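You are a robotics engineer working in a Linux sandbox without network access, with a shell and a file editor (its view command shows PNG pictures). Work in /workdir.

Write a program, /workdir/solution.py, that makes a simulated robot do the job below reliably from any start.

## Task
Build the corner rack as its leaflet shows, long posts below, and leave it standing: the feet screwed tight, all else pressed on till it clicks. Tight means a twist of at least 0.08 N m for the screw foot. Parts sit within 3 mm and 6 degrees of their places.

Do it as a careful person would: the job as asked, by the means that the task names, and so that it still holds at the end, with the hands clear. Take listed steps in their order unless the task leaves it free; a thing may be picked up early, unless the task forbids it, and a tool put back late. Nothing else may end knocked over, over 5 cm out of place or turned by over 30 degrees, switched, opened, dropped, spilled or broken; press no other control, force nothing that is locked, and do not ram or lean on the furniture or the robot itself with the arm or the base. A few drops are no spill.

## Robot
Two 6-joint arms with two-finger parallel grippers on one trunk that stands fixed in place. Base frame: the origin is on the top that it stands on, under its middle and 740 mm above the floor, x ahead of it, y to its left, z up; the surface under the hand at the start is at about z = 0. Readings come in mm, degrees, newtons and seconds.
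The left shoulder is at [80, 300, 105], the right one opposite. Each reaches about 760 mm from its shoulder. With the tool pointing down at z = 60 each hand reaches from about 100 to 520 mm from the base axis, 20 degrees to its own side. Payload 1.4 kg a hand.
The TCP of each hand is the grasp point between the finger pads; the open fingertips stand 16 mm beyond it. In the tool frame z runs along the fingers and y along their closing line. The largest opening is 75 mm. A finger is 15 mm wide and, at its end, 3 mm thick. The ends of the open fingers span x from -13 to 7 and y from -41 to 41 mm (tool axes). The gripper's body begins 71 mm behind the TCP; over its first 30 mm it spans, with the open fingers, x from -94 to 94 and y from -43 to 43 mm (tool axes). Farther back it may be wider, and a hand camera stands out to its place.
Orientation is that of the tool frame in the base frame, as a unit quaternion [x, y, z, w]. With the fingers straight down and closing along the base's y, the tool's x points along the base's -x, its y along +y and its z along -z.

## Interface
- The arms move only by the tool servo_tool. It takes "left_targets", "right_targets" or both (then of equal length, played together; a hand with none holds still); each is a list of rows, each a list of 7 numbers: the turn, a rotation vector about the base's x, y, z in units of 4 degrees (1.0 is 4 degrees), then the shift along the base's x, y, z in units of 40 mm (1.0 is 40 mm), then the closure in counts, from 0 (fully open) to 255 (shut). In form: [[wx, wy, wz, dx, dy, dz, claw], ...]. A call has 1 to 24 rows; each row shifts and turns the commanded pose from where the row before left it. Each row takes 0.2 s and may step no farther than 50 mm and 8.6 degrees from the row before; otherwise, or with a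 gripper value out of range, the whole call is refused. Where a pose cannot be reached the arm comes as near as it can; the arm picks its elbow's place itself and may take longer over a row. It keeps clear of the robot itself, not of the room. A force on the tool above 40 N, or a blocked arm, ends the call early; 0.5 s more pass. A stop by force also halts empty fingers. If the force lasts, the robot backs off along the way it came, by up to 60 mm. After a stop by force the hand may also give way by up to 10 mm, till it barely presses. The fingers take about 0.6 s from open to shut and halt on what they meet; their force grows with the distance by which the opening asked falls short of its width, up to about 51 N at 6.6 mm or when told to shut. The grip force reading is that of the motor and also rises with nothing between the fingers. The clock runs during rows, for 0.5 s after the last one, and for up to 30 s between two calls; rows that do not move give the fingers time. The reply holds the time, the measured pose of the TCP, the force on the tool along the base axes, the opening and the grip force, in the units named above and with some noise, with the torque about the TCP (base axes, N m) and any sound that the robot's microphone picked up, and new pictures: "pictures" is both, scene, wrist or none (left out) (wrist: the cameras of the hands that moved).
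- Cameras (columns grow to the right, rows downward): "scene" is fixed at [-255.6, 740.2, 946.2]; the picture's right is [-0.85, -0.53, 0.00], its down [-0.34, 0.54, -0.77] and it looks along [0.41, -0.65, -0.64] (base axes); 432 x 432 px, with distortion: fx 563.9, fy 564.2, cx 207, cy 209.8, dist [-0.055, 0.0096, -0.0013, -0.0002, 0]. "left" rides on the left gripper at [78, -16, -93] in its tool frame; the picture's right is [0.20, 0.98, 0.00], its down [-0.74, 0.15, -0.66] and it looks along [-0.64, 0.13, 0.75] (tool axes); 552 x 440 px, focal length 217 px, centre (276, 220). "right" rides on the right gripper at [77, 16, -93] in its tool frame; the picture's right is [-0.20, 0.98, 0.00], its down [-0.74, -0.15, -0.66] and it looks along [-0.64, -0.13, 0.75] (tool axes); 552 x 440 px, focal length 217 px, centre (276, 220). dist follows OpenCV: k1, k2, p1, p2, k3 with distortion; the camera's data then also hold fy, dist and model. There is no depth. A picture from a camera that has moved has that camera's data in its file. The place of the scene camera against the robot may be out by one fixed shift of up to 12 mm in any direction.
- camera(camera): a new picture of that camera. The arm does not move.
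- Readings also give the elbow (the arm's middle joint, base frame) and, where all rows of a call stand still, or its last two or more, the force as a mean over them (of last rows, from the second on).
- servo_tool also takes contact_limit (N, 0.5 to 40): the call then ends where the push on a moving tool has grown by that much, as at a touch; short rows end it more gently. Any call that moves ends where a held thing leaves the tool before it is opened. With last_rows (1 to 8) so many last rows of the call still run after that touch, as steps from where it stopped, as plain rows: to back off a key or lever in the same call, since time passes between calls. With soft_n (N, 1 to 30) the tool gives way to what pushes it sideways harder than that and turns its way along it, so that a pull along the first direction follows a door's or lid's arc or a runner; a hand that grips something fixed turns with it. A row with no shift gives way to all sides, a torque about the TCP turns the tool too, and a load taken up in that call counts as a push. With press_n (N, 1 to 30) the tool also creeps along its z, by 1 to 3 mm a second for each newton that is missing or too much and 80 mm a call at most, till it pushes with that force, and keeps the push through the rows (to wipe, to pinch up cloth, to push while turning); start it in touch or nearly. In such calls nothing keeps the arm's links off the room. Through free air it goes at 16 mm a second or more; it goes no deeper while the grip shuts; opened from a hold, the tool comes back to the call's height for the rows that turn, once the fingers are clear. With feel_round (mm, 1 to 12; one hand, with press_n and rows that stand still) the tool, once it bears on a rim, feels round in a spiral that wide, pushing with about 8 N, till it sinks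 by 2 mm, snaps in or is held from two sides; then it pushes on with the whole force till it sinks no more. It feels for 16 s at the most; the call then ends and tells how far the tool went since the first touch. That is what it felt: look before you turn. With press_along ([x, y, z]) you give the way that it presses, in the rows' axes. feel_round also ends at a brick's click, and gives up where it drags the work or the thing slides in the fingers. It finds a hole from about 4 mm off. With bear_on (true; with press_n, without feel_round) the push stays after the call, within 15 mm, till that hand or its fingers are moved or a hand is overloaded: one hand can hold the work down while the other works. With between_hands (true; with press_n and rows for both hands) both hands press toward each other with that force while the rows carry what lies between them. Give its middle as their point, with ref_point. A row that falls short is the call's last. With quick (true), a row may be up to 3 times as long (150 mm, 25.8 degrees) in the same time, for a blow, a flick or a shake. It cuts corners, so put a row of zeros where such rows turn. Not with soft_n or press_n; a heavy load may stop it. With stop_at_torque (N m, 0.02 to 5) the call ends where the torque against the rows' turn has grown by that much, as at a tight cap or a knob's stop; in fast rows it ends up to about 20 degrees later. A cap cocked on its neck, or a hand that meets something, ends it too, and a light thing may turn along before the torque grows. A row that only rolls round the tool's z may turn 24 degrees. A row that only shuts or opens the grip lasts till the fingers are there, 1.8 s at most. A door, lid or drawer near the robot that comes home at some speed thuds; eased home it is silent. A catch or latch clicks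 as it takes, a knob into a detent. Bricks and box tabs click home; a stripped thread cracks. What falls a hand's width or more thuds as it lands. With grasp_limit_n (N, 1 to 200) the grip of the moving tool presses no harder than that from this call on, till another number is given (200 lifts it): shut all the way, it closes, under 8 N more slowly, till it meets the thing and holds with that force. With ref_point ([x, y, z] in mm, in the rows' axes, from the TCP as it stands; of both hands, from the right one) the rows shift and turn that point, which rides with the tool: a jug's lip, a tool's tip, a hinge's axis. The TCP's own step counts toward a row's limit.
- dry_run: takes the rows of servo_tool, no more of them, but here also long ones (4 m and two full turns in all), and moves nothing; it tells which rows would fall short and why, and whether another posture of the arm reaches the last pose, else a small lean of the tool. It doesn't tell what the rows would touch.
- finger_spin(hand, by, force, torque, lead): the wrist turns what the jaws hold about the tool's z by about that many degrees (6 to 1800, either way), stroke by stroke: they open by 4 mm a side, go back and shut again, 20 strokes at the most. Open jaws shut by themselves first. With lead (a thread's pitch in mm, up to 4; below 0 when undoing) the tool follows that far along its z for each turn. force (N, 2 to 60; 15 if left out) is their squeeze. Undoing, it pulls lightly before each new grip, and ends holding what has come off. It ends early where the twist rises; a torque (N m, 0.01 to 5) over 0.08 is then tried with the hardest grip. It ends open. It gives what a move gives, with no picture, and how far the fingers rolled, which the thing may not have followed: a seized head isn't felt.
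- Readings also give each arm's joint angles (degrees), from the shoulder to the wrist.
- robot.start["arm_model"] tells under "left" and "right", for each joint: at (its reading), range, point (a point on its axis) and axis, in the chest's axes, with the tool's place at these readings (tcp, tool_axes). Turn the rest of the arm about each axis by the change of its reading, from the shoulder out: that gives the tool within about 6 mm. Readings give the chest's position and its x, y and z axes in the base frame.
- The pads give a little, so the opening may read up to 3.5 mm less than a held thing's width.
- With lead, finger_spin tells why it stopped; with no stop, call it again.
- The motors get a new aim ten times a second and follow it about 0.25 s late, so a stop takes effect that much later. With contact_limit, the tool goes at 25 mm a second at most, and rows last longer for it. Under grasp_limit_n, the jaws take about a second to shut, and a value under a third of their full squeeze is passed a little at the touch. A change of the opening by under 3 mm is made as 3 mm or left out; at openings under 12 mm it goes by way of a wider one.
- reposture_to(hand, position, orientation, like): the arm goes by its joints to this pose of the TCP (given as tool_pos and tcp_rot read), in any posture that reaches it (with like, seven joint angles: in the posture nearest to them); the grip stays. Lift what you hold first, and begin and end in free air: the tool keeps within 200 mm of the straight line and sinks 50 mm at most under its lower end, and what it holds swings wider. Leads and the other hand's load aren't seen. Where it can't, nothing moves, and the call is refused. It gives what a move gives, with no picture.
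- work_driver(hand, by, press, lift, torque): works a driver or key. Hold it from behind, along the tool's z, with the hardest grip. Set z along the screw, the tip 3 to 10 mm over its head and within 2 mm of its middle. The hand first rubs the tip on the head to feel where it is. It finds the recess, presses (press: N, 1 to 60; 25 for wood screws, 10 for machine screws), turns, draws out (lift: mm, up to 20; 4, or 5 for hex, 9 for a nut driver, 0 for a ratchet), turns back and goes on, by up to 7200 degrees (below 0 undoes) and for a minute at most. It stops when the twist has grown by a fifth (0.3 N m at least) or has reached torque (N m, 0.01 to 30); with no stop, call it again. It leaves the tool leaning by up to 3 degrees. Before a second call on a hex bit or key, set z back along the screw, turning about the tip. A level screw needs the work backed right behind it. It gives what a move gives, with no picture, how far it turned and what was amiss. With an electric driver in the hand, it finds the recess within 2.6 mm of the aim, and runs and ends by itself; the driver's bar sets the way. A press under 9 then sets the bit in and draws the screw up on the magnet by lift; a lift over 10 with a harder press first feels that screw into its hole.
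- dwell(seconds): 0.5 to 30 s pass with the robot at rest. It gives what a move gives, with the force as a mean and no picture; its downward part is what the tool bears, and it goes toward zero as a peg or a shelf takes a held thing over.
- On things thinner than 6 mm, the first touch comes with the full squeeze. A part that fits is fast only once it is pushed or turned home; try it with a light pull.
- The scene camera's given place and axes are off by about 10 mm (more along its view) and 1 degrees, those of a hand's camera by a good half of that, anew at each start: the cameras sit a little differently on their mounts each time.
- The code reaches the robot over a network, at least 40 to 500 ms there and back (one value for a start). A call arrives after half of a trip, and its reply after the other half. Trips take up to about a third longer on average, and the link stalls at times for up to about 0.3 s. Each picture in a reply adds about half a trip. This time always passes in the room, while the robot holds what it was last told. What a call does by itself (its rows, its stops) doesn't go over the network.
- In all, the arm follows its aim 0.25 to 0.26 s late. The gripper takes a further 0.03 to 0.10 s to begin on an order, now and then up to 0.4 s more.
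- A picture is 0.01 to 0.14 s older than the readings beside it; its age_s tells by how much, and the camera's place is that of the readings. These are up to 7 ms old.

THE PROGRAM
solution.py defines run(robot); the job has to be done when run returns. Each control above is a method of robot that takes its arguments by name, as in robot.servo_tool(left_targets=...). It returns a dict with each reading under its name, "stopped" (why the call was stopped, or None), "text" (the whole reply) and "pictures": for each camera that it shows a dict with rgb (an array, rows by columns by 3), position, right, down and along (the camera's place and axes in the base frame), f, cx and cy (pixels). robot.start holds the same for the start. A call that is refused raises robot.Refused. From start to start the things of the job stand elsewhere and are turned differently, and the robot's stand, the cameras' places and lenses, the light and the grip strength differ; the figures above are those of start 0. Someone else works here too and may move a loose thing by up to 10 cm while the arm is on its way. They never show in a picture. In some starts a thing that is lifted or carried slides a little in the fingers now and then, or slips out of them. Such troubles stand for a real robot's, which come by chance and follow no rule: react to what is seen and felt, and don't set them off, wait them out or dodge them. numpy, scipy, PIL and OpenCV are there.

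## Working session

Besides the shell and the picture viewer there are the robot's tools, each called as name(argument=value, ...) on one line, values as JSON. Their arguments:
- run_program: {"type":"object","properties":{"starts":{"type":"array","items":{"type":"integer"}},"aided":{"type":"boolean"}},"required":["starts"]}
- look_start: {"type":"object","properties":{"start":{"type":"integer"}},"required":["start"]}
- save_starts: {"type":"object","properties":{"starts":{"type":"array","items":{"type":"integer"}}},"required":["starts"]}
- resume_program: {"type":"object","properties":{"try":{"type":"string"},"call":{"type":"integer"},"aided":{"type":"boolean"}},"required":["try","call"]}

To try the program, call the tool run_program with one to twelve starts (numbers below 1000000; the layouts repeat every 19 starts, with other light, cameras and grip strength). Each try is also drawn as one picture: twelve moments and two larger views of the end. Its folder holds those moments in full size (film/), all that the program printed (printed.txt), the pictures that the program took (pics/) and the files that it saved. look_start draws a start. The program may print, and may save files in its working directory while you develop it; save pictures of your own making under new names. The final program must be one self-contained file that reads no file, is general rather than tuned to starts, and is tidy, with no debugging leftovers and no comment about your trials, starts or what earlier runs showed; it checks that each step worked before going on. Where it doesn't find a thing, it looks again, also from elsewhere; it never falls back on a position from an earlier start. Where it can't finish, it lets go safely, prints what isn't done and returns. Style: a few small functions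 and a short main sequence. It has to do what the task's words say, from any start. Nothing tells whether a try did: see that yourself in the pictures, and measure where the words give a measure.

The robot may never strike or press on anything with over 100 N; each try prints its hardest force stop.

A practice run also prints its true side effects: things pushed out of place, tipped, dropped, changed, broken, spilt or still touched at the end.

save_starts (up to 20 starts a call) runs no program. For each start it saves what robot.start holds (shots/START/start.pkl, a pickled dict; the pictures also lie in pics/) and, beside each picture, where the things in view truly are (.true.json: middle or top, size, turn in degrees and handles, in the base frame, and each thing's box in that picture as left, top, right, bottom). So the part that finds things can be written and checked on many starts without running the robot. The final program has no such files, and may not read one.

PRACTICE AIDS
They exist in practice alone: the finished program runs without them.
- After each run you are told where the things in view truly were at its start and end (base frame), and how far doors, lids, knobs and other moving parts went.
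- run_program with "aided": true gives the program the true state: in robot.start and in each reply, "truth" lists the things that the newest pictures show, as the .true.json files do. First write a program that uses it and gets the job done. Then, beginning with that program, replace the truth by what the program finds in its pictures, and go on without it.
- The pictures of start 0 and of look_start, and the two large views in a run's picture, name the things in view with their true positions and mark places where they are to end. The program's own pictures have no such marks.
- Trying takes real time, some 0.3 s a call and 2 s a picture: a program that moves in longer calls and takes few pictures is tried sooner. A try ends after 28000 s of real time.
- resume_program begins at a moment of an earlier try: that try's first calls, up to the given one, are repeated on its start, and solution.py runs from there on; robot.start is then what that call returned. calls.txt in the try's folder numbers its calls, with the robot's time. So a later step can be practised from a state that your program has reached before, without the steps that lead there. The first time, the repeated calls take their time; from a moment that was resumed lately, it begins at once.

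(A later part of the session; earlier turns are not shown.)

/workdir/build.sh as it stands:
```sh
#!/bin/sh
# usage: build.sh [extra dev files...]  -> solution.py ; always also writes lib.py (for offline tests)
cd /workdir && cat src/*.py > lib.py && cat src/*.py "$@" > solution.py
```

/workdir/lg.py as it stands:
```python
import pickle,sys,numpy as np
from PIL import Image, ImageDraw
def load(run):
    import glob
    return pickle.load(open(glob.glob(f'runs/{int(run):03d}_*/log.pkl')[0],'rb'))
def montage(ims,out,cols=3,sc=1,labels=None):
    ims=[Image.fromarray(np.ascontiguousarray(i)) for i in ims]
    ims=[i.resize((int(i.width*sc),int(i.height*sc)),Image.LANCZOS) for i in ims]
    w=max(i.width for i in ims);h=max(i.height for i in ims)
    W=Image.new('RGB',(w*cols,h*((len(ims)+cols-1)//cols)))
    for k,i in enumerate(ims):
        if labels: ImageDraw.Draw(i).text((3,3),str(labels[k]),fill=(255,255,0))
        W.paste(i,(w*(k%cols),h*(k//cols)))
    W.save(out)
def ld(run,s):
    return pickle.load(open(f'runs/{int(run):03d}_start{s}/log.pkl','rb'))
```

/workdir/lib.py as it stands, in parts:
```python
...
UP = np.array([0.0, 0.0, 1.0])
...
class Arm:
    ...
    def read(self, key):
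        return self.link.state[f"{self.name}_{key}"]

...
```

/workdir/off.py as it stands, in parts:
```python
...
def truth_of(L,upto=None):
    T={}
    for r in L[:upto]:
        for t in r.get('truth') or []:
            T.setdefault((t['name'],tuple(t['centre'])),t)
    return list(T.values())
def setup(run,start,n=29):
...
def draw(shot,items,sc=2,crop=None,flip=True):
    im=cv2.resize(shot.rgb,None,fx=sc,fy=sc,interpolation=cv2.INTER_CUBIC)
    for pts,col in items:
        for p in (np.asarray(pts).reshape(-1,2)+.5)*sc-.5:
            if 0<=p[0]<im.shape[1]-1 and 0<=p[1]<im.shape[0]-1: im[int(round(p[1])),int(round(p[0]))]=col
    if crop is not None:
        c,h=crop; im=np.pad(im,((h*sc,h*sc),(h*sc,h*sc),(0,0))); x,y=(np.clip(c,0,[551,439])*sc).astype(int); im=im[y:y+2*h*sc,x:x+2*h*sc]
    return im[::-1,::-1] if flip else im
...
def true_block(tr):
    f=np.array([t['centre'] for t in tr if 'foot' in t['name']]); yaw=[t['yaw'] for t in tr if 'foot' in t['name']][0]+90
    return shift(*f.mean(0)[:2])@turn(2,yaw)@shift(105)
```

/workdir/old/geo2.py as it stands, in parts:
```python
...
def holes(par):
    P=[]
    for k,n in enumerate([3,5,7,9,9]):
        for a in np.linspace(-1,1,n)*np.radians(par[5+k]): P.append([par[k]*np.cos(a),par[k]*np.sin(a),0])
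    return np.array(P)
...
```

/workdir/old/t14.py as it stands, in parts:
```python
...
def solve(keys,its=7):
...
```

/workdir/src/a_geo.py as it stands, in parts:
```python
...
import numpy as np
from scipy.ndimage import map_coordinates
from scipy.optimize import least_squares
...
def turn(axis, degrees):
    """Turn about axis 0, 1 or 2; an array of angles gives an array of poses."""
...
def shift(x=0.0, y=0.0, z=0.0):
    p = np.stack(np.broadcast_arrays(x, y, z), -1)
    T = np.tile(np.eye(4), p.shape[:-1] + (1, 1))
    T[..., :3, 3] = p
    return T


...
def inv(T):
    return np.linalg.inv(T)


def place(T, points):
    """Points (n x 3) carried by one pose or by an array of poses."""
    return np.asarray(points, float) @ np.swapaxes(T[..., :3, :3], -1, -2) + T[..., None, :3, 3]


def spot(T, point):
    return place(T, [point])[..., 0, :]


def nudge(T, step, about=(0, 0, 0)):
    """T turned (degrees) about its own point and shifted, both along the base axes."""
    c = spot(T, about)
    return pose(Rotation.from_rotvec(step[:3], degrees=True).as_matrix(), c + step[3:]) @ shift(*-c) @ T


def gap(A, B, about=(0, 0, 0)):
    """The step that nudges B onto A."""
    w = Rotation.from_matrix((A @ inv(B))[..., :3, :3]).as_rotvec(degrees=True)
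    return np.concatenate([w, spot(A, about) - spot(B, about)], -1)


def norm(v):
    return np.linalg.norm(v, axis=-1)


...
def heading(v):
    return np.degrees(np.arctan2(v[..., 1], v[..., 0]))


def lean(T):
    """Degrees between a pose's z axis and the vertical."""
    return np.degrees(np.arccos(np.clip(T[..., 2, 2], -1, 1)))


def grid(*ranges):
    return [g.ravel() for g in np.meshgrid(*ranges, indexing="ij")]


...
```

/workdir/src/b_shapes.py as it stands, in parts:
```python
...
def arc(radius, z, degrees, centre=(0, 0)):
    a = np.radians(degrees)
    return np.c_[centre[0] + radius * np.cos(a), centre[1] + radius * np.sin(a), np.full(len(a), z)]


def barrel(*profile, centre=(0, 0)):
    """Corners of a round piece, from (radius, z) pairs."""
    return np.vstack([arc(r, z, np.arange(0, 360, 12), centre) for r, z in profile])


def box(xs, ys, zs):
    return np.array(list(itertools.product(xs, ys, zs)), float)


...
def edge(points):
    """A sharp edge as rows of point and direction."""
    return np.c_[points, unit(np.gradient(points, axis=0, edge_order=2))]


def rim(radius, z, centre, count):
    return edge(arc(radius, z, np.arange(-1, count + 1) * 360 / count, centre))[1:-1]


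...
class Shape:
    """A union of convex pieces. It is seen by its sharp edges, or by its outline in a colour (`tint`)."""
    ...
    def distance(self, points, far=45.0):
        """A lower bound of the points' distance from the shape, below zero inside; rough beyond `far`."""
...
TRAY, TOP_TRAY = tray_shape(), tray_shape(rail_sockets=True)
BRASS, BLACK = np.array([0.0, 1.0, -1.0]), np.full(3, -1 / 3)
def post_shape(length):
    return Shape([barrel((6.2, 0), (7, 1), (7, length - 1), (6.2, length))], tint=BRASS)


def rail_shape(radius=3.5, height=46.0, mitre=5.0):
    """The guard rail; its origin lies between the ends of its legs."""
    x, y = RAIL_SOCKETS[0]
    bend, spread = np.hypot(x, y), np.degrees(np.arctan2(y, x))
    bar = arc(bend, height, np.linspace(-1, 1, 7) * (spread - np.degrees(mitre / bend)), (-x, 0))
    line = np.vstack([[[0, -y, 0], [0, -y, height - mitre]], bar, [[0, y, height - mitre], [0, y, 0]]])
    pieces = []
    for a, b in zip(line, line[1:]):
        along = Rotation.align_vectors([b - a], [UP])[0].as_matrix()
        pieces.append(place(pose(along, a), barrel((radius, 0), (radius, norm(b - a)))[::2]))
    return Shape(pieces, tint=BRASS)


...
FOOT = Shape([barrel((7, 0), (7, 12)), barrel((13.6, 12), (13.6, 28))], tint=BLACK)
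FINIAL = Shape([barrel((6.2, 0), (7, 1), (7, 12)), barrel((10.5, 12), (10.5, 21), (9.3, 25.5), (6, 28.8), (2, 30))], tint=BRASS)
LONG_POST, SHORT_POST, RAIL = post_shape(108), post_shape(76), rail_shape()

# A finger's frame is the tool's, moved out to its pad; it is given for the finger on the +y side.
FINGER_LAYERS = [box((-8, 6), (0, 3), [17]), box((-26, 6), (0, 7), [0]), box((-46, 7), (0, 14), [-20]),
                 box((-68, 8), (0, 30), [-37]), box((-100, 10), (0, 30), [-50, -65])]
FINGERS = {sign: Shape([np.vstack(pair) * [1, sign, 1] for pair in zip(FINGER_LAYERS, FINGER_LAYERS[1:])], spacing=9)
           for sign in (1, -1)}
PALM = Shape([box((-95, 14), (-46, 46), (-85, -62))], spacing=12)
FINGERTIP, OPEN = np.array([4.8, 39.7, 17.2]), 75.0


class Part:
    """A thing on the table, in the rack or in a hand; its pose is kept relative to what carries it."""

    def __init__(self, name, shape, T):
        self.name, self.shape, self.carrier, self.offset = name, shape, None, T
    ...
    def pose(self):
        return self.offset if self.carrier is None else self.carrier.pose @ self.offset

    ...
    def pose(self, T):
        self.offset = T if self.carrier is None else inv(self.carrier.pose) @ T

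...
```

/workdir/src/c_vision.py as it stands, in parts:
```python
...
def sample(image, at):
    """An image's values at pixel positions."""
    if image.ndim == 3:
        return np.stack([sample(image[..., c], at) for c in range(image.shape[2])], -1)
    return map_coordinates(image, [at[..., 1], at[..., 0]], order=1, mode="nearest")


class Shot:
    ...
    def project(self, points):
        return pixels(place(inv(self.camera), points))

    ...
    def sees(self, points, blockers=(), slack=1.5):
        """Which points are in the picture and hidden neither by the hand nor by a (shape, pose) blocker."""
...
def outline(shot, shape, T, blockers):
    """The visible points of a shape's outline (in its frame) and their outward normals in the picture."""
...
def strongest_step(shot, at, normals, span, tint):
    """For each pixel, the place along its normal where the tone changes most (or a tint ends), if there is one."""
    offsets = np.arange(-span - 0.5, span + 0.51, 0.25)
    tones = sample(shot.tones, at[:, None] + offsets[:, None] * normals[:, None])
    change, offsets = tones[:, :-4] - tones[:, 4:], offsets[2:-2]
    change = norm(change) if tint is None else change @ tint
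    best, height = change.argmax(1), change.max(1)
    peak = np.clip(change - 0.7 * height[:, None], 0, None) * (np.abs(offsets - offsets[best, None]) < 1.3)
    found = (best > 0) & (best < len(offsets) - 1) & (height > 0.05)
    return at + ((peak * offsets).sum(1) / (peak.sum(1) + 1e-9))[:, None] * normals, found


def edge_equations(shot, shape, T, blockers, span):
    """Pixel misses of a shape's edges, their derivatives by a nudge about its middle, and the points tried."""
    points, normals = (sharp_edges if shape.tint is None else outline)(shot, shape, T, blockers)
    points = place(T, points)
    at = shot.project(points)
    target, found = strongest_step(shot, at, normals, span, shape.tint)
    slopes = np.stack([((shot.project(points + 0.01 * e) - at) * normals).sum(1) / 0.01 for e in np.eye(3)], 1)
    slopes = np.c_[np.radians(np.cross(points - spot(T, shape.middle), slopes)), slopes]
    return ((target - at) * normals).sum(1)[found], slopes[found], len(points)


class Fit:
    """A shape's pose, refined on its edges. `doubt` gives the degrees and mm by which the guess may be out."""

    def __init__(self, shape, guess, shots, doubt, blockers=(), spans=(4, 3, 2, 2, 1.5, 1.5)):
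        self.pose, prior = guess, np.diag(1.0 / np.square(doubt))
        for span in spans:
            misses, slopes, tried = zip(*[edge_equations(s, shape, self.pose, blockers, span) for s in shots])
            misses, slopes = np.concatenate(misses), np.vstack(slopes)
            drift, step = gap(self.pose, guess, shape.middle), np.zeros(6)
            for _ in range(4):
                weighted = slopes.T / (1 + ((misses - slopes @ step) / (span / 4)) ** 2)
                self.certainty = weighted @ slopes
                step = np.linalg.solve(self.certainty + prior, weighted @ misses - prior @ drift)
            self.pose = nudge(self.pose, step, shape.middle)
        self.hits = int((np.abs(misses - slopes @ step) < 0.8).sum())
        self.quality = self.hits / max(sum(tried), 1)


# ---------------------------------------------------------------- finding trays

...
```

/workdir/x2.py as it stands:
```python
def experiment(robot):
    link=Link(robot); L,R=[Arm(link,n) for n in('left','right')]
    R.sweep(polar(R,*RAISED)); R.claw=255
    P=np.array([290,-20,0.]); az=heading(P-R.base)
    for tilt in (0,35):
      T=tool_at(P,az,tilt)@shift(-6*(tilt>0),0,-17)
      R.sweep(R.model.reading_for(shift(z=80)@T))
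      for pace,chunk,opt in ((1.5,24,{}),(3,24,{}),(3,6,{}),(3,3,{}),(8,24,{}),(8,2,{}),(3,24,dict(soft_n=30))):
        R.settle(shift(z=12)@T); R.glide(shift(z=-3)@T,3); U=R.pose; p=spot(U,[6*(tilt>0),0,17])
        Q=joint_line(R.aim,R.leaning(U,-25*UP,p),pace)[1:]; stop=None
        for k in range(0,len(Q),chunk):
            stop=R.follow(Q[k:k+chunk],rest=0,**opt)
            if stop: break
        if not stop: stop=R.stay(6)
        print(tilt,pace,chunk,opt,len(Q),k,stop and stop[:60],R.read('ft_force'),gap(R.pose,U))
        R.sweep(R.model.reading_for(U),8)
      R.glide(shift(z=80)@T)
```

View /workdir/v/m.png

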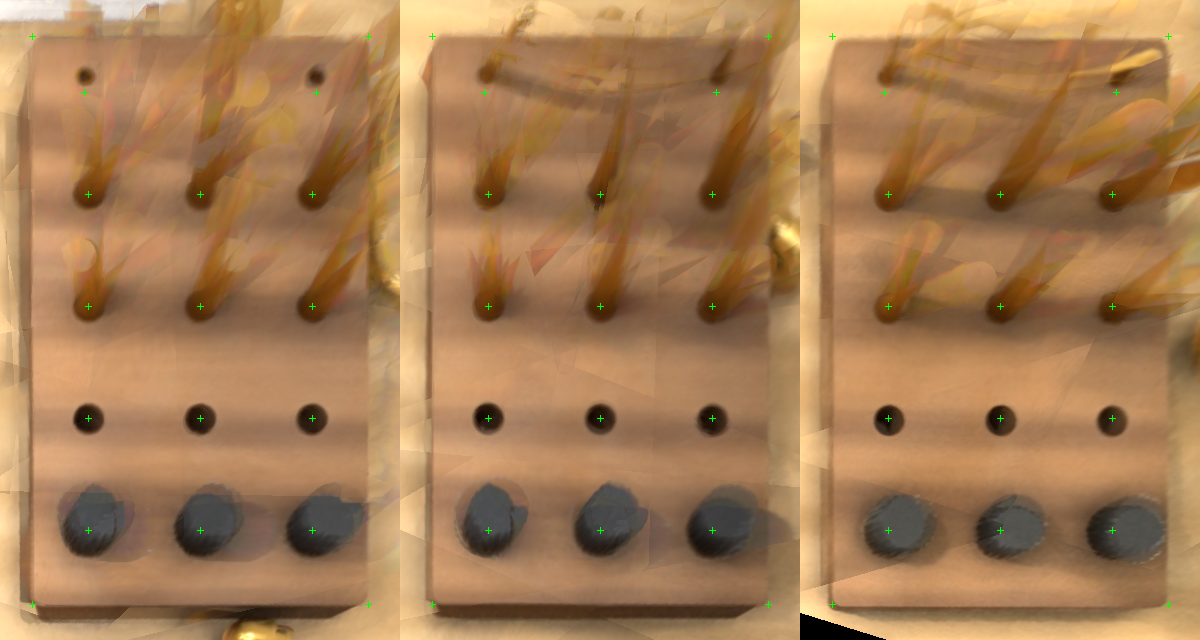

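```bash
cd /workdir && python3 - <<'E'
p='src/b_shapes.py'; s=open(p).read()
s=s.replace('''LONG_POST, SHORT_POST, RAIL = post_shape(108), post_shape(76), rail_shape()
''','''LONG_POST, SHORT_POST, RAIL = post_shape(108), post_shape(76), rail_shape()

# The wooden block holds the parts in rows of three holes.
BLOCK_TOP, BLOCK_COLUMNS, BLOCK_ROWS = 21.0, (56, 0, -56), {"foot": -105, "finial": -49, "short post": 7, "long post": 63}


def block_shape():
    edges = [edge(np.linspace([-135, y, z], [135, y, z], 50)) for y in (-84, 84) for z in (0.5, BLOCK_TOP)]
    edges += [edge(np.linspace([x, -76, z], [x, 76, z], 30)) for x in (-142, 142) for z in (0.5, BLOCK_TOP)]
    edges += [rim(7.7, BLOCK_TOP, (BLOCK_ROWS["finial"], y), 24) for y in BLOCK_COLUMNS]
    return Shape([box((-142, 142), (-84, 84), (0, BLOCK_TOP))], 50, np.vstack(edges))


BLOCK = block_shape()
''')
open(p,'w').write(s)
p='src/c_vision.py'; s=open(p).read()
s=s.replace('''    found = (best > 0) & (best < len(offsets) - 1) & (height > 0.05)
    return at + ((peak * offsets).sum(1) / (peak.sum(1) + 1e-9))[:, None] * normals, found''','''    found = (best > 0) & (best < len(offsets) - 1) & (height > 0.05)
    blur = 0.0 if tint is None else 0.35  # a dark or strongly coloured thing looks this much smaller
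    return at + ((peak * offsets).sum(1) / (peak.sum(1) + 1e-9) + blur)[:, None] * normals, found''')
s=s.replace('''    """A shape's pose, refined on its edges. `doubt` gives the degrees and mm by which the guess may be out."""

    def __init__(self, shape, guess, shots, doubt, blockers=(), spans=(4, 3, 2, 2, 1.5, 1.5)):
        self.pose, prior = guess, np.diag(1.0 / np.square(doubt))
''','''    """A shape's pose, refined on its edges. `doubt`: degrees and mm by which the guess may be out, along `axes`."""

    def __init__(self, shape, guess, shots, doubt, blockers=(), spans=(4, 3, 2, 2, 1.5, 1.5), axes=np.eye(4)):
        axes = np.kron(np.eye(2), axes[:3, :3])
        self.pose, prior = guess, axes @ np.diag(1.0 / np.square(doubt)) @ axes.T
''')
open(p,'w').write(s)
E
cat > src/d_find.py <<'E'


# ---------------------------------------------------------------- finding the block and the small parts

RANDOM = np.random.default_rng(0)
VOXEL = 3.0
FLAT, STANDING, ANY_WAY = [0.2, 0.2, 4, 5, 5, 0.3], [4, 4, 4, 3, 3, 0.3], [6, 6, 6, 4, 4, 4]


def top_view(shots, xs, ys, z):
    """Tones against the table's on a level, as the median of the pictures that show each point."""
    points = np.stack(grid(xs, ys, [z]), 1)
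    tones = np.ma.masked_all((len(shots), len(points), 3))
    for layer, shot in zip(tones, shots):
        seen = shot.sees(points)
        layer[seen] = sample(shot.tones, shot.project(points[seen])) - shot.arm.table_tone
    return np.ma.median(tones, axis=0).filled(0).reshape(len(xs), len(ys), 3)


def look_up(volume, low, points):
    """A voxel volume's values at points; zero outside it."""
    cells = np.rint((points - low) / VOXEL).astype(int)
    inside = ((cells >= 0) & (cells < volume.shape)).all(-1)
    return volume[tuple(np.moveaxis(cells * inside[..., None], -1, 0))] * inside


def climb(score, poses, freedom, keep=120):
    """Improves the best of many poses by random steps. Returns them best first, with their scores."""
    poses = poses[np.argsort(-np.concatenate([score(chunk) for chunk in np.array_split(poses, 20)]))[:keep]]
    for size in np.geomspace(8, 1, 14):
        steps = RANDOM.normal(size=(16 * len(poses), 6)) * freedom * size
        steps[:len(poses)] = 0
        tried = np.tile(poses, (16, 1, 1))
        tried[:, :3, :3] = Rotation.from_rotvec(steps[:, :3], degrees=True).as_matrix() @ tried[:, :3, :3]
        tried[:, :3, 3] += steps[:, 3:]
        scores = score(tried).reshape(16, -1)
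        poses = tried.reshape(16, -1, 4, 4)[scores.argmax(0), np.arange(len(poses))]
    order = np.argsort(-scores.max(0))
    return poses[order], scores.max(0)[order]


def find_block(shots):
    """The fit of the block: the rectangle that is browner than the table around it."""
    low = np.array([40.0, -660, 0])
    red, green, blue = np.moveaxis(top_view(shots, *np.arange(low[0], 660, VOXEL)[None],
                                            np.arange(low[1], 100, VOXEL), BLOCK_TOP), -1, 0)
    brown = np.clip(0.75 * red - 1.25 * green + 0.25 * blue + 0.25 * (green - blue), 0, 0.25)[..., None]
    border = BLOCK.edges[:320, :3] * [1, 1, 0]
    inner, outer = [(border * [1 + d / 142, 1 + d / 84, 0])[::3] for d in (-7, 9)]

    def score(poses):
        return (look_up(brown, low, place(poses, inner)) - look_up(brown, low, place(poses, outer))).mean(-1)

    x, y, yaw = grid(np.arange(180, 520, 12), np.arange(-540, -100, 12), np.arange(-90, 90, 6))
    best = climb(score, shift(x, y) @ turn(2, yaw), [0, 0, 0.4, 1, 1, 0], 30)[0][0]
    return max((Fit(BLOCK, best @ turn(2, a), shots, FLAT) for a in (0, 180)), key=lambda fit: fit.hits)


def tinted(shot, tint):
    """The pixels of a part's colour, with its highlights filled in."""
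    mask = (shot.tones - shot.arm.table_tone) @ tint > (0.24 if tint is BRASS else 0.6)
    return cv2.morphologyEx(mask.astype("u1"), cv2.MORPH_CLOSE, cv2.getStructuringElement(cv2.MORPH_ELLIPSE, (7, 7)))


class Cloud:
    """For each voxel of a region, how well the pictures that show it agree that it has a part's colour."""

    def __init__(self, shots, tint, low, high, blockers):
        axes = [np.arange(a, b, VOXEL) for a, b in zip(low, high)]
        points = np.stack(grid(*axes), 1)
        votes = np.array([look_up(tinted(s, tint).T, 0, s.project(points) * VOXEL) > 0 for s in shots])
        likely = votes.sum(0) >= 2
        seen = np.array([s.sees(points[likely], blockers) for s in shots])
        share = np.zeros(len(points))
        share[likely] = ((votes[:, likely] & seen).sum(0) / (seen.sum(0) + 0.6)) ** 2
        self.low, self.points, self.share = np.array(low), points, share.reshape([len(a) for a in axes])

    def search(self, shape):
        """Distinct poses at which a shape fills the cloud, best first."""
        seeds, count = self.points[self.share.ravel() > 0.4], 80000 if shape is RAIL else 8000
        if len(seeds) < 10:
            return []
        core = shape.middle + RANDOM.uniform(-1, 1, (8000, 3)) * shape.half
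        core, smooth = core[shape.distance(core) < -1.5][:60], gaussian_filter(self.share, 0.7)
        poses = shift(*RANDOM.choice(seeds, count).T)
        poses[:, :3, :3] = Rotation.random(count, RANDOM).as_matrix()
        poses, scores = climb(lambda T: look_up(smooth, self.low, place(T, core - shape.middle)).mean(-1),
                              poses @ shift(*(shape.middle - RANDOM.choice(core, count)).T), [2, 2, 2, 0.6, 0.6, 0.6])
        found = []
        for T in poses[scores > 0.15] @ shift(*-shape.middle):
            if all(shape.distance(place(inv(other) @ T, core)).mean() > 2 for other in found):
                found.append(T)
        return found[:3]

    def remove(self, shape, T, margin=6):
        self.share.ravel()[shape.distance(place(inv(T), self.points), margin) < margin] = 0


def rested(shape, T):
    """A pose that nearly touches the table, brought down onto it."""
    lowest = place(T, shape.skin)[:, 2].min()
    return shift(z=-lowest * (lowest < 3.5)) @ T


def best_views(shots, shape, T, blockers, count):
    """The pictures that show the most of a part, and largest."""
    points = place(T, shape.skin[::len(shape.skin) // 30 + 1])
    worth = [s.sees(points, blockers).mean() / norm(s.camera[:3, 3] - points.mean(0)) for s in shots]
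    return [shots[k] for k in np.argsort(worth)[::-1][:count]]


def find_loose(shape, cloud, shots, blockers):
    """The fit of the best match of a shape in a cloud, or None."""
    for T in cloud.search(shape):
        views, guesses, doubt = best_views(shots, shape, T, blockers, 4), [T], ANY_WAY
        if shape in (FOOT, FINIAL):
            ways = [np.eye(4), turn(0, 180), *turn(2, np.arange(0, 360, 30)) @ turn(1, 90)]
            guesses = [rested(shape, shift(*spot(T, shape.middle)) @ way @ shift(*-shape.middle)) for way in ways]
            doubt = [1, 1, 15, 4, 4, 3]
        fit = max((Fit(shape, guess, views, doubt, blockers) for guess in guesses), key=lambda f: f.quality)
        if fit.quality > 0.45 and fit.hits > 40:
            return fit
    return None


def solid(corners):
    return Shape([corners], 500), np.eye(4)


def find_fixtures(shots, trays):
    """The wall on the right, the leaflet, the robot's stand and the ground of the kit beyond the trays."""
    xs, ys = np.arange(120, 640, 2.0), np.arange(-660, 120, 2.0)
    pale = top_view(shots, xs, ys, 0) @ BRASS < -0.1
    table_edge = ys[(pale[xs < 540].mean(0) > 0.6) & (ys < -380)].max(initial=-660)
    foot = xs[(pale[:, np.abs(ys + 140) < 100].mean(1) > 0.7) & (xs > 520)].min(initial=620) - 3
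    sheet = ys[(pale[np.abs(xs - foot - 12) < 6].mean(0) < 0.5) & (ys < -140)].max(initial=-660) - 4
    kit = max(place(T, TRAY.skin)[:, 1].max() for T in trays.values()) + 25
    return [solid(box((-300, 900), (-900, table_edge - 7), (0, 900))),
            solid(np.vstack([box((foot, 760), (sheet, 700), [0]), box((foot + 165, 760), (sheet, 700), [330])])),
            solid(box((130, 700), (kit, 700), (0, 60))), solid(barrel((55, 0), (55, 700))),
            *[solid(box((-40, 100), (y - 105, y + 105), (0, 20))) for y in (-300, 300)]]
E
sed -i 's/from scipy.ndimage import map_coordinates/from scipy.ndimage import gaussian_filter, map_coordinates/' src/a_geo.py
./build.sh dev.py x2.py; cat > t.py <<'E'
from off import *
import sys
def err(tr,n,shape,T):
    c=spot(T,shape.middle); t=min([t for t in tr if n in t['name']],key=lambda t:norm(c-t['centre'])); return c-t['centre'],t
for st in map(int,sys.argv[1:]):
    L,arms,S,shots,trays=setup(9,st); tr=truth_of(L); sh=S[1]; t0=time.time()
    fx=find_fixtures(sh+S[0],trays); o=f'{st} wall {fx[0][0].pieces[0][:,1].max()} leaf {fx[1][0].pieces[0].min(0)[:2]}'
    b=find_block(sh); o+=f' block {gap(b.pose,true_block(tr))[2:5]} q{b.quality:.2f} {time.time()-t0:.0f}s\n  '
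    known=[(BLOCK,b.pose)]+[(TRAY,T) for T in trays.values()]
    row=[(n,shape,b.pose@shift(BLOCK_ROWS[n],y,z)) for n,shape,z in(('foot',FOOT,9),('short post',SHORT_POST,5),('long post',LONG_POST,5)) for y in BLOCK_COLUMNS]
    for n,shape,T in row:
        bl=known+[(s_,T_) for _,s_,T_ in row if T_ is not T]
        f=Fit(shape,T,best_views(sh,shape,T,bl,4),STANDING,bl,(7,5,4,3,2,1.5)); e,t=err(tr,n,shape,f.pose); o+=f'{norm(e):.1f}/{f.quality:.2f}/{lean(f.pose):.0f}({t["tilt"]%180}) '; known.append((shape,f.pose))
    cloud=Cloud(sh,BRASS,(120,-590,1),(600,60,62),known+fx[:2]); o+=f' cloud {time.time()-t0:.0f}s\n'
    for s_,T in known[4:]: cloud.remove(s_,T)
    out=[]
    for n,shape in [('rail',RAIL)]+[('finial',FINIAL)]*3:
        f=find_loose(shape,cloud,sh,known)
        if f is None: o+=f'   {n} NONE\n'; continue
        e,t=err(tr,n,shape,f.pose); o+=f'   {n} {t["centre"]} e{e} q{f.quality:.2f} h{f.hits} tilt {lean(f.pose):.0f}({t["tilt"]}) yaw {(heading(f.pose[:3,2])-t["yaw"])%360:.0f}\n'
        cloud.remove(shape,f.pose); known.append((shape,f.pose))
    pickle.dump([(T) for s_,T in known],open(f'cache/known{st}.pkl','wb'))
    print(o+f'   {time.time()-t0:.0f}s',flush=True)
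E
export OMP_NUM_THREADS=1; (python3 t.py 0 2 4 6 8 >v/a.txt 2>&1 &  python3 t.py 11 12 14 16 17 > v/b.txt 2>&1; wait); cat v/a.txt v/b.txt
```

```text
0 wall -507.0 leaf [ 553. -370.] block [-179.9   -6.2    6.2] q0.22 4s
  208.0/0.08/0(0) 205.7/0.07/0(0) 204.4/0.07/0(0) 24.2/0.15/4(0) 14.7/0.21/4(0) 14.8/0.13/5(0) 129.8/0.09/5(0) 130.6/0.05/6(0) 130.8/0.07/2(0)  cloud 8s
   rail NONE
   finial [545.0, -390.0, 11.0] e[ 2.1 -1.1 -2.1] q0.66 h84 tilt 90(90) yaw 182
   finial NONE
   finial NONE
   19s
2 wall -459.0 leaf [ 553. -314.] block [180.   -7.7  -0.5] q0.47 4s
  201.4/0.14/1(0) 200.0/0.11/1(0) 202.8/0.14/1(0) 19.0/0.24/1(0) 18.0/0.16/4(0) 10.5/0.20/6(0) 132.8/0.06/4(0) 132.8/0.08/0(0) 132.6/0.08/6(0)  cloud 8s
   rail NONE
   finial [322.0, -437.0, 11.0] e[-1.1  0.1 -0.6] q0.58 h101 tilt 90(90) yaw 183
   finial [244.0, -46.0, 11.0] e[ 0.4 -3.3  1.5] q0.46 h115 tilt 90(90) yaw 176
   finial [215.0, -210.0, 11.0] e[ 0.4 -0.2 -0.9] q0.81 h174 tilt 90(90) yaw 179
   21s
4 wall -459.0 leaf [ 557. -328.] block [ 0.3 -3.2 -0.2] q0.47 4s
  0.7/0.74/4(0) 0.9/0.74/3(0) 0.7/0.57/2(0) 1.5/0.51/3(0) 3.1/0.63/2(0) 3.1/0.62/6(0) 1.8/0.60/3(0) 2.5/0.54/3(0) 3.3/0.54/5(0)  cloud 8s
   rail NONE
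   finial [326.0, -366.0, 25.0] e[ 0.2 -0.2  1.3] q0.64 h86 tilt 0(0) yaw 192
   finial [277.0, -422.0, 11.0] e[-0.9  0.8  0.4] q0.62 h105 tilt 90(90) yaw 183
   finial [209.0, -212.0, 11.0] e[-1.2  0.5 -0.5] q0.76 h170 tilt 90(90) yaw 178
   15s
6 wall -459.0 leaf [ 553. -314.] block [ 0.2 -6.6  8.5] q0.25 4s
  11.8/0.09/2(0) 1.5/0.74/2(0) 1.3/0.70/4(0) 2.3/0.33/9(0) 1.0/0.66/2(0) 4.6/0.45/3(0) 1.6/0.65/2(0) 1.7/0.52/3(0) 1.7/0.67/3(0)  cloud 8s
   rail [511.0, -377.0, 4.0] e[-1.8  1.4 -1.8] q0.50 h219 tilt 71(72) yaw 270
   finial [512.0, -94.0, 11.0] e[ 0.2  0.6 -1.4] q0.67 h101 tilt 90(90) yaw 185
   finial [387.0, -420.0, 11.0] e[-0.1 -0.6 -0.6] q0.66 h95 tilt 90(90) yaw 175
   finial [173.0, -232.0, 11.0] e[ 0.5  0.5 -0.4] q0.83 h171 tilt 90(90) yaw 180
   14s
8 wall -459.0 leaf [ 553. -314.] block [179.7  -6.9  -1. ] q0.50 4s
  211.9/0.11/2(0) 201.8/0.10/0(0) 205.1/0.12/1(0) 14.0/0.23/2(0) 18.2/0.14/1(0) 16.7/0.10/5(0) 130.8/0.02/2(0) 130.3/0.06/7(0) 130.2/0.05/2(0)  cloud 6s
   rail NONE
   finial [555.0, -378.0, 11.0] e[ 0.3 -0.5 -1.5] q0.68 h83 tilt 90(90) yaw 175
   finial [233.0, -83.0, 11.0] e[-0.2  0.7 -2. ] q0.77 h164 tilt 90(90) yaw 180
   finial [402.0, -399.0, 11.0] e[-2.3  2.8  2.3] q0.61 h61 tilt 90(90) yaw 187
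   13s
11 wall -459.0 leaf [ 561. -326.] block [-0.6 -3.3  6.5] q0.26 5s
  1.2/0.91/3(0) 0.9/0.83/3(0) 1.1/0.72/1(0) 2.0/0.62/2(0) 2.4/0.73/1(0) 1.6/0.64/0(0) 2.7/0.79/0(0) 1.4/0.66/1(0) 1.7/0.72/2(0)  cloud 9s
   rail [204.0, -137.0, 4.0] e[-3.  -2.1  0.3] q0.61 h534 tilt 76(72) yaw 270
   finial [210.0, -289.0, 11.0] e[ 0.6 -1.  -0.2] q0.84 h185 tilt 90(90) yaw 181
   finial [299.0, -204.0, 11.0] e[ 0.5 -0.1 -0.3] q0.91 h251 tilt 90(90) yaw 180
   finial [210.0, -336.0, 11.0] e[-0.3 -0.9 -0.1] q0.87 h175 tilt 90(90) yaw 179
   17s
12 wall -459.0 leaf [ 553. -316.] block [ 0.  -2.7 -0.8] q0.43 5s
  2.1/0.73/4(0) 1.9/0.72/2(0) 1.2/0.53/4(0) 1.9/0.67/2(0) 1.6/0.70/1(0) 2.3/0.59/6(0) 1.5/0.52/3(0) 3.0/0.54/3(0) 2.9/0.60/4(0)  cloud 8s
   rail NONE
   finial [380.0, -418.0, 11.0] e[ 1.4 -1.5 -1.8] q0.70 h105 tilt 90(90) yaw 181
   finial [186.0, -73.0, 11.0] e[-0.2  0.1 -2.1] q0.73 h140 tilt 90(90) yaw 180
   finial [192.0, -171.0, 11.0] e[ 0.7 -0.3 -1.8] q0.75 h173 tilt 90(90) yaw 179
   15s
14 wall -575.0 leaf [ 551. -420.] block [ 0.1 -8.2  6.2] q0.27 5s
  1.5/0.49/4(0) 1.4/0.61/4(0) 1.4/0.52/1(0) 5.2/0.41/12(0) 7.9/0.38/3(0) 5.7/0.53/4(0) 1.3/0.69/0(0) 1.0/0.65/1(0) 0.8/0.58/2(0)  cloud 8s
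   rail [404.0, -420.0, 30.0] e[-2.5  0.8 -3.6] q0.60 h236 tilt 2(4) yaw 327
   finial [469.0, -184.0, 11.0] e[-1.5  0.1 -0.2] q0.52 h121 tilt 90(90) yaw 177
   finial [385.0, -302.0, 11.0] e[-0.5  0.2 -0.7] q0.77 h152 tilt 90(90) yaw 181
   finial [285.0, -539.0, 11.0] e[-1.1 -1.4 -2.3] q0.67 h53 tilt 90(90) yaw 190
   13s
16 wall -459.0 leaf [ 553. -316.] block [-0.2 -2.1 -1.8] q0.52 4s
  1.6/0.89/3(0) 1.8/0.83/3(0) 1.4/0.80/3(0) 1.3/0.66/2(0) 1.1/0.72/1(0) 2.4/0.73/4(0) 1.2/0.58/2(0) 1.3/0.74/1(0) 2.8/0.69/4(0)  cloud 7s
   rail [422.0, -392.0, 16.0] e[-0.6  2.   0.3] q0.51 h253 tilt 108(107) yaw 272
   finial [561.0, -337.0, 11.0] e[ 1.4 -0.1 -0.6] q0.77 h99 tilt 90(90) yaw 176
   finial [259.0, -53.0, 11.0] e[ 0.5 -1.1 -1.3] q0.78 h171 tilt 91(90) yaw 178
   finial [211.0, -295.0, 11.0] e[-0.4 -1.5 -0.3] q0.72 h158 tilt 90(90) yaw 182
   13s
17 wall -559.0 leaf [ 553. -410.] block [179.8  -0.1   4.8] q0.35 4s
  214.8/0.19/1(0) 210.1/0.14/0(0) 212.2/0.14/1(0) 11.2/0.17/2(0) 12.7/0.25/1(0) 12.4/0.28/1(0) 123.8/0.02/3(0) 125.3/0.08/5(0) 127.0/0.06/6(0)  cloud 7s
   rail NONE
   finial [545.0, -493.0, 11.0] e[-1.5 -0.   0.5] q0.82 h94 tilt 90(90) yaw 180
   finial [187.0, -211.0, 11.0] e[ 0.4  1.5 -1.4] q0.81 h188 tilt 90(90) yaw 179
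   finial NONE
   15s
```

```bash
cd /workdir && python3 - <<'E'
p='src/c_vision.py'; s=open(p).read()
a=s.index('def edge_equations'); b=s.index('# ---------------------------------------------------------------- finding trays')
s=s[:a]+'''def edge_equations(shot, shape, T, blockers, span, slip):
    """Rows of an edge point's miss, its normal and its derivatives by a nudge; and the number of points tried."""
    points, normals = (sharp_edges if shape.tint is None else outline)(shot, shape, T, blockers)
    points = place(T, points)
    at = shot.project(points)
    target, found = strongest_step(shot, at + slip, normals, span, shape.tint)
    slopes = np.stack([((shot.project(points + 0.01 * e) - at) * normals).sum(1) / 0.01 for e in np.eye(3)], 1)
    turns = np.radians(np.cross(points - spot(T, shape.middle), slopes))
    return np.c_[((target - at) * normals).sum(1), normals, turns, slopes][found], len(points)


class Fit:
    """A shape's pose, refined on its edges. `doubt`: degrees and mm by which the guess may be out, along `axes`.

    Each of several pictures may slip a little against the others, as the arm's place is not known exactly.
    """

    def __init__(self, shape, guess, shots, doubt, blockers=(), spans=(4, 3, 2, 2, 1.5, 1.5), axes=np.eye(4)):
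        axes, count = np.kron(np.eye(2), axes[:3, :3]), len(shots)
        prior = block_diag(axes / np.square(doubt) @ axes.T, np.eye(2 * count) * (4 if count > 1 else 1e9))
        self.pose, step = guess, np.zeros(6 + 2 * count)
        for span in spans:
            rows, tried = zip(*[edge_equations(shot, shape, self.pose, blockers, span, slip)
                                for shot, slip in zip(shots, step[6:].reshape(-1, 2))])
            slopes = np.c_[np.vstack(rows)[:, 3:], block_diag(*[r[:, 1:3] for r in rows])]
            misses, drift = np.vstack(rows)[:, 0], np.r_[gap(self.pose, guess, shape.middle), np.zeros(2 * count)]
            step[:6] = 0
            for _ in range(4):
                weighted = slopes.T / (1 + ((misses - slopes @ step) / (span / 4)) ** 2)
                step = np.linalg.solve(weighted @ slopes + prior, weighted @ misses - prior @ drift)
            self.pose = nudge(self.pose, step[:6], shape.middle)
        self.certainty, self.hits = (weighted @ slopes)[:6, :6], int((np.abs(misses - slopes @ step) < 0.8).sum())
        self.quality = self.hits / max(sum(tried), 1)


'''+s[b:]
open(p,'w').write(s)
p='src/d_find.py'; s=open(p).read()
a=s.index('def find_block'); b=s.index('def tinted')
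s=s[:a]+'''def find_block(shots):
    """The fit of the block: a rectangle that is browner than the table around it and dark at its holes."""
    low = np.array([40.0, -660, 0])
    tones = top_view(shots, np.arange(low[0], 660, VOXEL), np.arange(low[1], 100, VOXEL), BLOCK_TOP)[:, :, None]
    brown, dark = np.clip(tones @ [0.75, -1, 0], 0, 0.25), np.clip(gaussian_filter(tones @ BLACK, 1.5), 0.3, 1)
    inner, outer = [BLOCK.edges[:320:3, :3] * [1 + d / 142, 1 + d / 84, 0] for d in (-7, 9)]
    holes = np.stack(grid(list(BLOCK_ROWS.values()), BLOCK_COLUMNS, [0]), 1)

    def score(poses):
        contrast = look_up(brown, low, place(poses, inner)) - look_up(brown, low, place(poses, outer))
        return contrast.mean(-1) + 0.3 * look_up(dark, low, place(poses, holes)).mean(-1)

    x, y, yaw = grid(np.arange(180, 520, 12), np.arange(-540, -100, 12), np.arange(0, 360, 6))
    best = climb(score, shift(x, y) @ turn(2, yaw), [0, 0, 0.4, 1, 1, 0])[0][0]
    return Fit(BLOCK, best, best_views(shots, BLOCK, best, (), 6), FLAT, spans=(6, 5, 4, 3, 2, 1.5))


'''+s[b:]
open(p,'w').write(s)
E
sed -i 's/^from scipy.ndimage import/from scipy.linalg import block_diag\nfrom scipy.ndimage import/' src/a_geo.py
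./build.sh dev.py x2.py; cp t.py t_find.py; cat > t.py <<'E'
from off import *
ims=[];lab=[]
for st in (11,14,16,6):
    L,arms,S,shots,trays=setup(9,st); K=pickle.load(open(f'cache/known{st}.pkl','rb')); T=K[13]
    bl=[(BLOCK,K[0])]+[(sh,t) for sh,t in zip([FOOT]*3+[SHORT_POST]*3+[LONG_POST]*3,K[4:13])]
    V=best_views(S[1],RAIL,T,bl,3); f=Fit(RAIL,T,V,ANY_WAY,bl)
    for s in V[:2]:
        p,n=outline(s,RAIL,f.pose,bl); at=s.project(place(f.pose,p)); c=(at.min(0)+at.max(0))/2
        ims.append(draw(s,[(at+d,(255,0,0)) for d in (0,.3)],3,(c,66))); lab.append(f'{st} {f.quality:.2f}')
montage(ims,'v/m.png',4,1,lab)
E
python3 t.py
```

```text
(no output)
```

View /workdir/v/m.png

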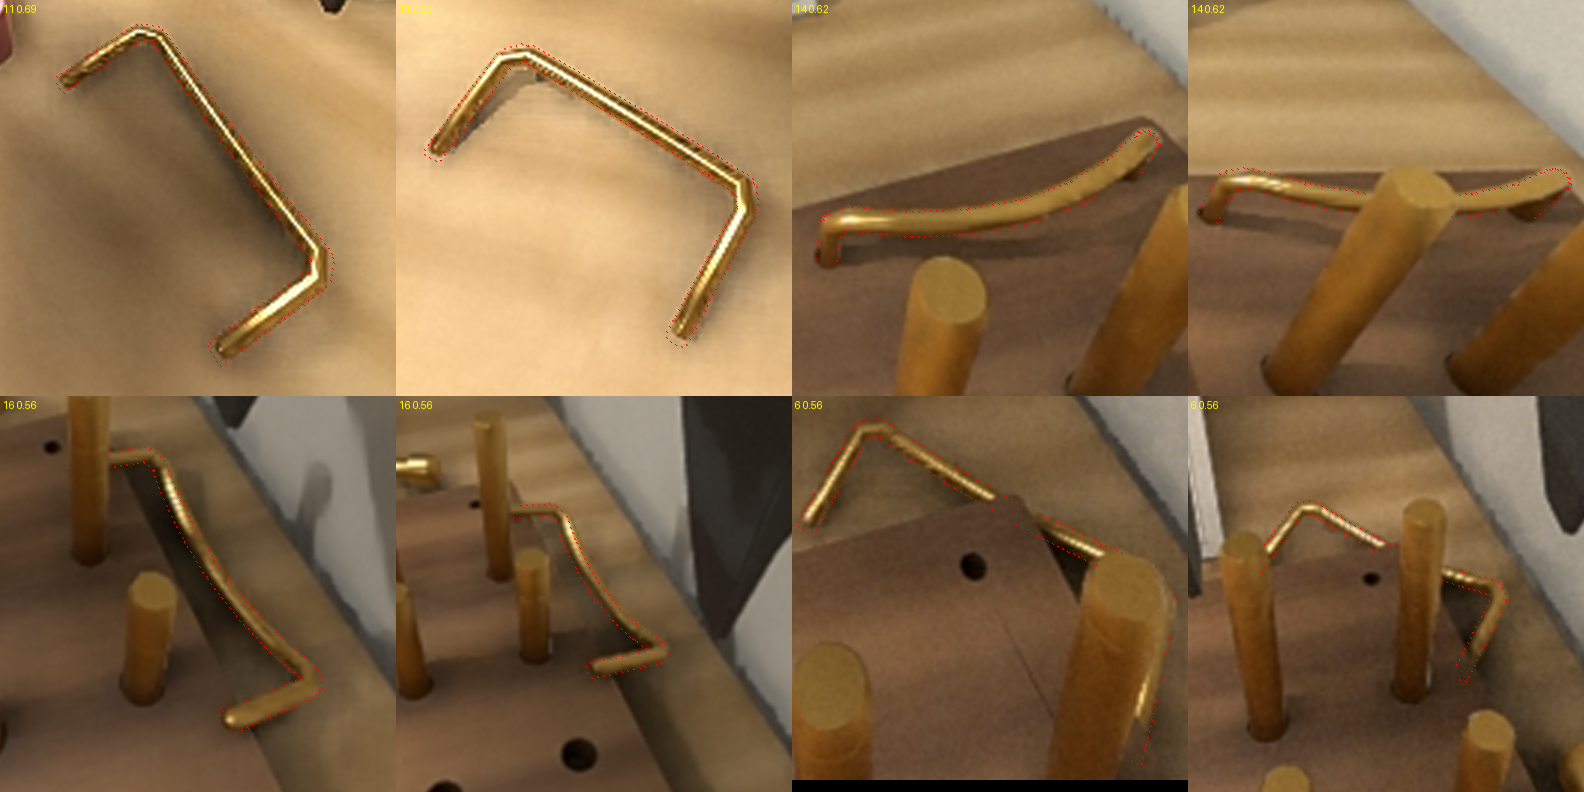

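```bash
cd /workdir && cat > t.py <<'E'
from off import *
def rs(radius,height,mitre,y,bend,m2):
    x=np.sqrt(bend**2-y*y); spread=np.degrees(np.arctan2(y,x))
    bar=arc(bend,height,np.linspace(-1,1,7)*(spread-np.degrees(m2/bend)),(-x,0))
    line=np.vstack([[[0,-y,0],[0,-y,height-mitre]],bar,[[0,y,height-mitre],[0,y,0]]]); pieces=[]
    for a,b in zip(line,line[1:]):
        along=Rotation.align_vectors([b-a],[UP])[0].as_matrix(); pieces.append(place(pose(along,a),barrel((radius,0),(radius,norm(b-a)))[::2]))
    return Shape(pieces,30,tint=BRASS)
D=[]
for st in (11,14,16,6):
    L,arms,S,shots,trays=setup(9,st); K=pickle.load(open(f'cache/known{st}.pkl','rb')); T=K[13]
    bl=[(BLOCK,K[0])]+[(sh,t) for sh,t in zip([SHORT_POST]*3+[LONG_POST]*3,K[7:13])]
    V=best_views(S[1],RAIL,T,bl,4); D.append([V,bl,Fit(RAIL,T,V,ANY_WAY,bl).pose,[t for t in truth_of(L) if 'rail' in t['name']][0]])
def sc(p):
    sh=rs(*p); return np.mean([Fit(sh,T,V,ANY_WAY,bl,(3,2,1.5,1.5)).quality for V,bl,T,t in D])
p=np.array([3.0,45,6,57.9,127.5,6]); best=sc(p); print(best)
for it in range(2):
  for k,d in enumerate((.25,1,1.5,.7,10,1.5)):
    for sg in(1,-1):
        while True:
            q=p.copy(); q[k]+=sg*d/(it+1); v=sc(q)
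            if v<=best+.001: break
            p,best=q,v
  print(p.tolist(),best,flush=True)
sh=rs(*p)
for V,bl,T,t in D:
    f=Fit(sh,T,V,ANY_WAY,bl); print(f.quality,spot(inv(f.pose),t['centre']),lean(f.pose),t['tilt'],t['size'],t.get('foot_top_z'),place(f.pose,sh.skin)[:,2].min(),place(f.pose,sh.skin)[:,2].max())
E
python3 t.py
```

```text
0.5961714199664462
[3.25, 44.0, 6.0, 57.9, 127.5, 6.0] 0.6578591200039118
[3.25, 44.0, 6.0, 58.25, 122.5, 6.0] 0.6651274369658444
0.8549707602339182 [ 6.3  0.4 25.4] 72.21396817997687 72 [127.0, 24.0, 50.0] [-15.0, 23.0] -0.5269271694875335 16.94424027824127
0.6417233560090703 [ 4.2  0.7 25.1] 2.0048277774401866 4 [127.0, 24.0, 50.0] [4.0, 55.0] 3.3049951197133627 52.52589287213164
0.6178861788617886 [ 5.5 -0.2 24.3] 106.61769588002531 107 [127.0, 24.0, 50.0] [-5.0, 37.0] -0.10703592007433826 32.82105310371657
0.5397196261682243 [ 5.7  0.7 25.8] 69.28932142959928 72 [127.0, 24.0, 50.0] [-15.0, 23.0] -1.9381773564767095 17.38005017338844
```

```bash
cd /workdir && sed -i 's/def rail_shape(radius=3.5, height=46.0, mitre=5.0)/def rail_shape(radius=3.2, height=44.2, mitre=6.0)/' src/b_shapes.py && ./build.sh dev.py x2.py && sed -i 's/c=spot(T,shape.middle); t=min/c=spot(T,(5.5,0,25) if shape is RAIL else shape.middle); t=min/' t_find.py; export OMP_NUM_THREADS=1; (python3 t_find.py 0 2 4 6 8 >v/a.txt 2>&1 &  python3 t_find.py 11 12 14 16 17 > v/b.txt 2>&1; wait); cat v/a.txt v/b.txt | grep -v "finial.*q0.[6-9]"
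```

```text
0 wall -507.0 leaf [ 553. -370.] block [-0.1  0.1 -0.3] q0.83 6s
  0.4/0.82/3(0) 0.6/0.78/4(0) 0.9/0.79/3(0) 0.6/0.79/1(0) 0.4/0.71/1(0) 1.1/0.72/2(0) 1.5/0.81/1(0) 1.8/0.81/1(0) 1.5/0.72/1(0)  cloud 9s
   rail [451.0, -480.0, 4.0] e[ 0.6 -1.7 -0.6] q0.68 h258 tilt 70(71) yaw 270
   15s
2 wall -459.0 leaf [ 553. -314.] block [-0.   0.2 -0.3] q0.79 7s
  0.7/0.81/4(0) 0.9/0.80/4(0) 1.0/0.69/1(0) 0.6/0.67/1(0) 1.6/0.61/1(0) 0.5/0.62/1(0) 1.5/0.69/2(0) 1.9/0.67/2(0) 2.6/0.68/4(0)  cloud 11s
   rail [515.0, -363.0, 15.0] e[0.9 1.1 0.4] q0.58 h264 tilt 44(43) yaw 269
   17s
4 wall -459.0 leaf [ 557. -328.] block [-0.1 -0.2 -0.5] q0.65 6s
  0.4/0.73/4(0) 0.8/0.78/4(0) 0.7/0.65/2(0) 1.6/0.64/2(0) 3.0/0.61/1(0) 3.2/0.66/6(0) 2.1/0.65/2(0) 2.6/0.58/3(0) 3.1/0.56/4(0)  cloud 9s
   rail [493.0, -101.0, 4.0] e[-0.4  1.5  0.6] q0.57 h395 tilt 72(72) yaw 269
   16s
6 wall -459.0 leaf [ 553. -314.] block [-0.2 -0.2 -0. ] q0.85 5s
  0.6/0.84/4(0) 0.4/0.80/3(0) 1.1/0.71/3(0) 0.8/0.75/1(0) 1.3/0.70/0(0) 1.4/0.63/1(0) 0.6/0.77/1(0) 0.1/0.78/1(0) 1.7/0.74/3(0)  cloud 9s
   rail [511.0, -377.0, 4.0] e[-1.2  0.  -0.1] q0.57 h214 tilt 72(72) yaw 271
   17s
8 wall -459.0 leaf [ 553. -314.] block [-0.4 -0.6 -0.2] q0.76 7s
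  0.6/0.77/4(0) 0.6/0.72/4(0) 1.0/0.71/1(0) 0.8/0.69/0(0) 0.7/0.73/2(0) 1.7/0.72/3(0) 0.6/0.71/1(0) 0.5/0.77/2(0) 2.9/0.68/5(0)  cloud 12s
   rail NONE
   17s
11 wall -459.0 leaf [ 561. -326.] block [-0.5  0.  -2.3] q0.92 6s
  1.2/0.90/3(0) 1.1/0.92/1(0) 1.1/0.76/3(0) 2.3/0.73/1(0) 2.4/0.77/0(0) 2.2/0.84/0(0) 2.4/0.86/1(0) 1.2/0.89/0(0) 1.8/0.80/1(0)  cloud 10s
   rail [204.0, -137.0, 4.0] e[-0.8 -0.5  1. ] q0.82 h709 tilt 72(72) yaw 270
   15s
12 wall -459.0 leaf [ 553. -316.] block [-0.2  0.4 -0.7] q0.69 6s
  1.0/0.70/4(0) 1.2/0.77/3(0) 1.1/0.60/4(0) 1.9/0.67/2(0) 1.7/0.69/1(0) 2.5/0.63/6(0) 2.5/0.61/3(0) 3.2/0.61/3(0) 3.1/0.60/4(0)  cloud 10s
   rail NONE
   17s
14 wall -575.0 leaf [ 551. -420.] block [-0.  -1.  -0.6] q0.78 5s
  1.4/0.48/4(0) 1.4/0.63/4(0) 1.6/0.49/3(0) 1.1/0.66/1(0) 2.2/0.78/1(0) 1.5/0.80/2(0) 2.2/0.78/2(0) 1.8/0.74/1(0) 3.3/0.70/4(0)  cloud 9s
   rail NONE
   16s
16 wall -459.0 leaf [ 553. -316.] block [-0.4  0.5 -1.9] q0.79 7s
  1.3/0.84/4(0) 1.3/0.82/3(0) 0.9/0.83/3(0) 1.5/0.72/1(0) 1.4/0.72/1(0) 3.0/0.75/2(0) 1.6/0.73/2(0) 1.7/0.72/1(0) 3.7/0.76/3(0)  cloud 12s
   rail [422.0, -392.0, 16.0] e[-0.2 -0.2 -0. ] q0.61 h296 tilt 108(107) yaw 272
   21s
17 wall -559.0 leaf [ 553. -410.] block [-0.2 -0.4  0.1] q0.87 7s
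  0.2/0.80/2(0) 0.3/0.77/3(0) 0.6/0.68/1(0) 0.3/0.82/0(0) 1.2/0.82/1(0) 0.6/0.85/2(0) 1.8/0.66/2(0) 1.6/0.74/1(0) 0.7/0.83/1(0)  cloud 10s
   rail [436.0, -402.0, 30.0] e[-0.2  0.6  0.2] q0.65 h298 tilt 3(4) yaw 287
   15s
```

```bash
cd /workdir && cat > t.py <<'E'
from off import *
import lib
for st in (8,12,14,4):
    L,arms,S,shots,trays=setup(9,st); K=pickle.load(open(f'cache/known{st}.pkl','rb')); sh=S[1]; tr=truth_of(L)
    known=[(BLOCK,K[0])]+[(TRAY,t) for t in K[1:4]]+[(s,t) for s,t in zip([FOOT]*3+[SHORT_POST]*3+[LONG_POST]*3,K[4:13])]
    cloud=Cloud(sh,BRASS,(120,-590,1),(600,60,62),known)
    for s_,T in known[4:]: cloud.remove(s_,T)
    t=[t for t in tr if 'rail' in t['name']][0]
    T=shift(*t['centre'])@turn(2,t['yaw']-90)@turn(1,t['tilt'])@shift(-5.5,0,-25)
    core=RAIL.middle+RANDOM.uniform(-1,1,(8000,3))*RAIL.half; core=core[RAIL.distance(core)<-1.5][:60]; sm=gaussian_filter(cloud.share,.7)
    f=Fit(RAIL,T,best_views(sh,RAIL,T,known,4),ANY_WAY,known)
    print(st,len(core),'true score %.2f q %.2f'%(look_up(sm,cloud.low,place(f.pose,core)).mean(),f.quality),'seeds',(cloud.share>.4).sum())
    for T in cloud.search(RAIL):
        g=Fit(RAIL,T,best_views(sh,RAIL,T,known,4),ANY_WAY,known); print('   %.2f q %.2f'%(look_up(sm,cloud.low,place(T,core)).mean(),g.quality),gap(T,f.pose,RAIL.middle))
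E
python3 t.py
```

```text
8 60 true score 0.52 q 0.75 seeds 2844
   0.29 q 0.17 [ 60.7 -52.7  46.9  54.9 -49.3  -6. ]
   0.30 q 0.18 [-38.8  61.1  66.7  50.1 -87.4 -12.7]
   0.23 q 0.10 [ 63.6 -63.9  37.3  53.2 -47.1   3.8]
12 60 true score 0.24 q 0.64 seeds 2040
   0.35 q 0.08 [  79.5   86.5 -122.1   82.8 -286.3   13.7]
   0.35 q 0.12 [-109.1  -91.6  106.    87.3 -281.1   17.4]
   0.29 q 0.14 [-136.3  -34.3   44.8  111.4 -277.9   27.2]
14 60 true score 0.43 q 0.65 seeds 3320
   0.45 q 0.63 [ -0.7 -12.8   0.9   3.1  -1.2   2.8]
   0.27 q 0.19 [  64.6   -4.9 -149.8   -0.3   67.8   -1. ]
   0.31 q 0.16 [152.   24.3  80.2 -15.6  64.6  -4.4]
4 60 true score 0.36 q 0.57 seeds 2067
   0.33 q 0.10 [  27.    17.3  -36.9 -169.9 -285.9   20.9]
   0.28 q 0.13 [  23.1   18.4  -42.  -165.5 -291.1   13.8]
   0.30 q 0.11 [  17.1    7.2  -39.5 -169.1 -286.6   16.4]
```

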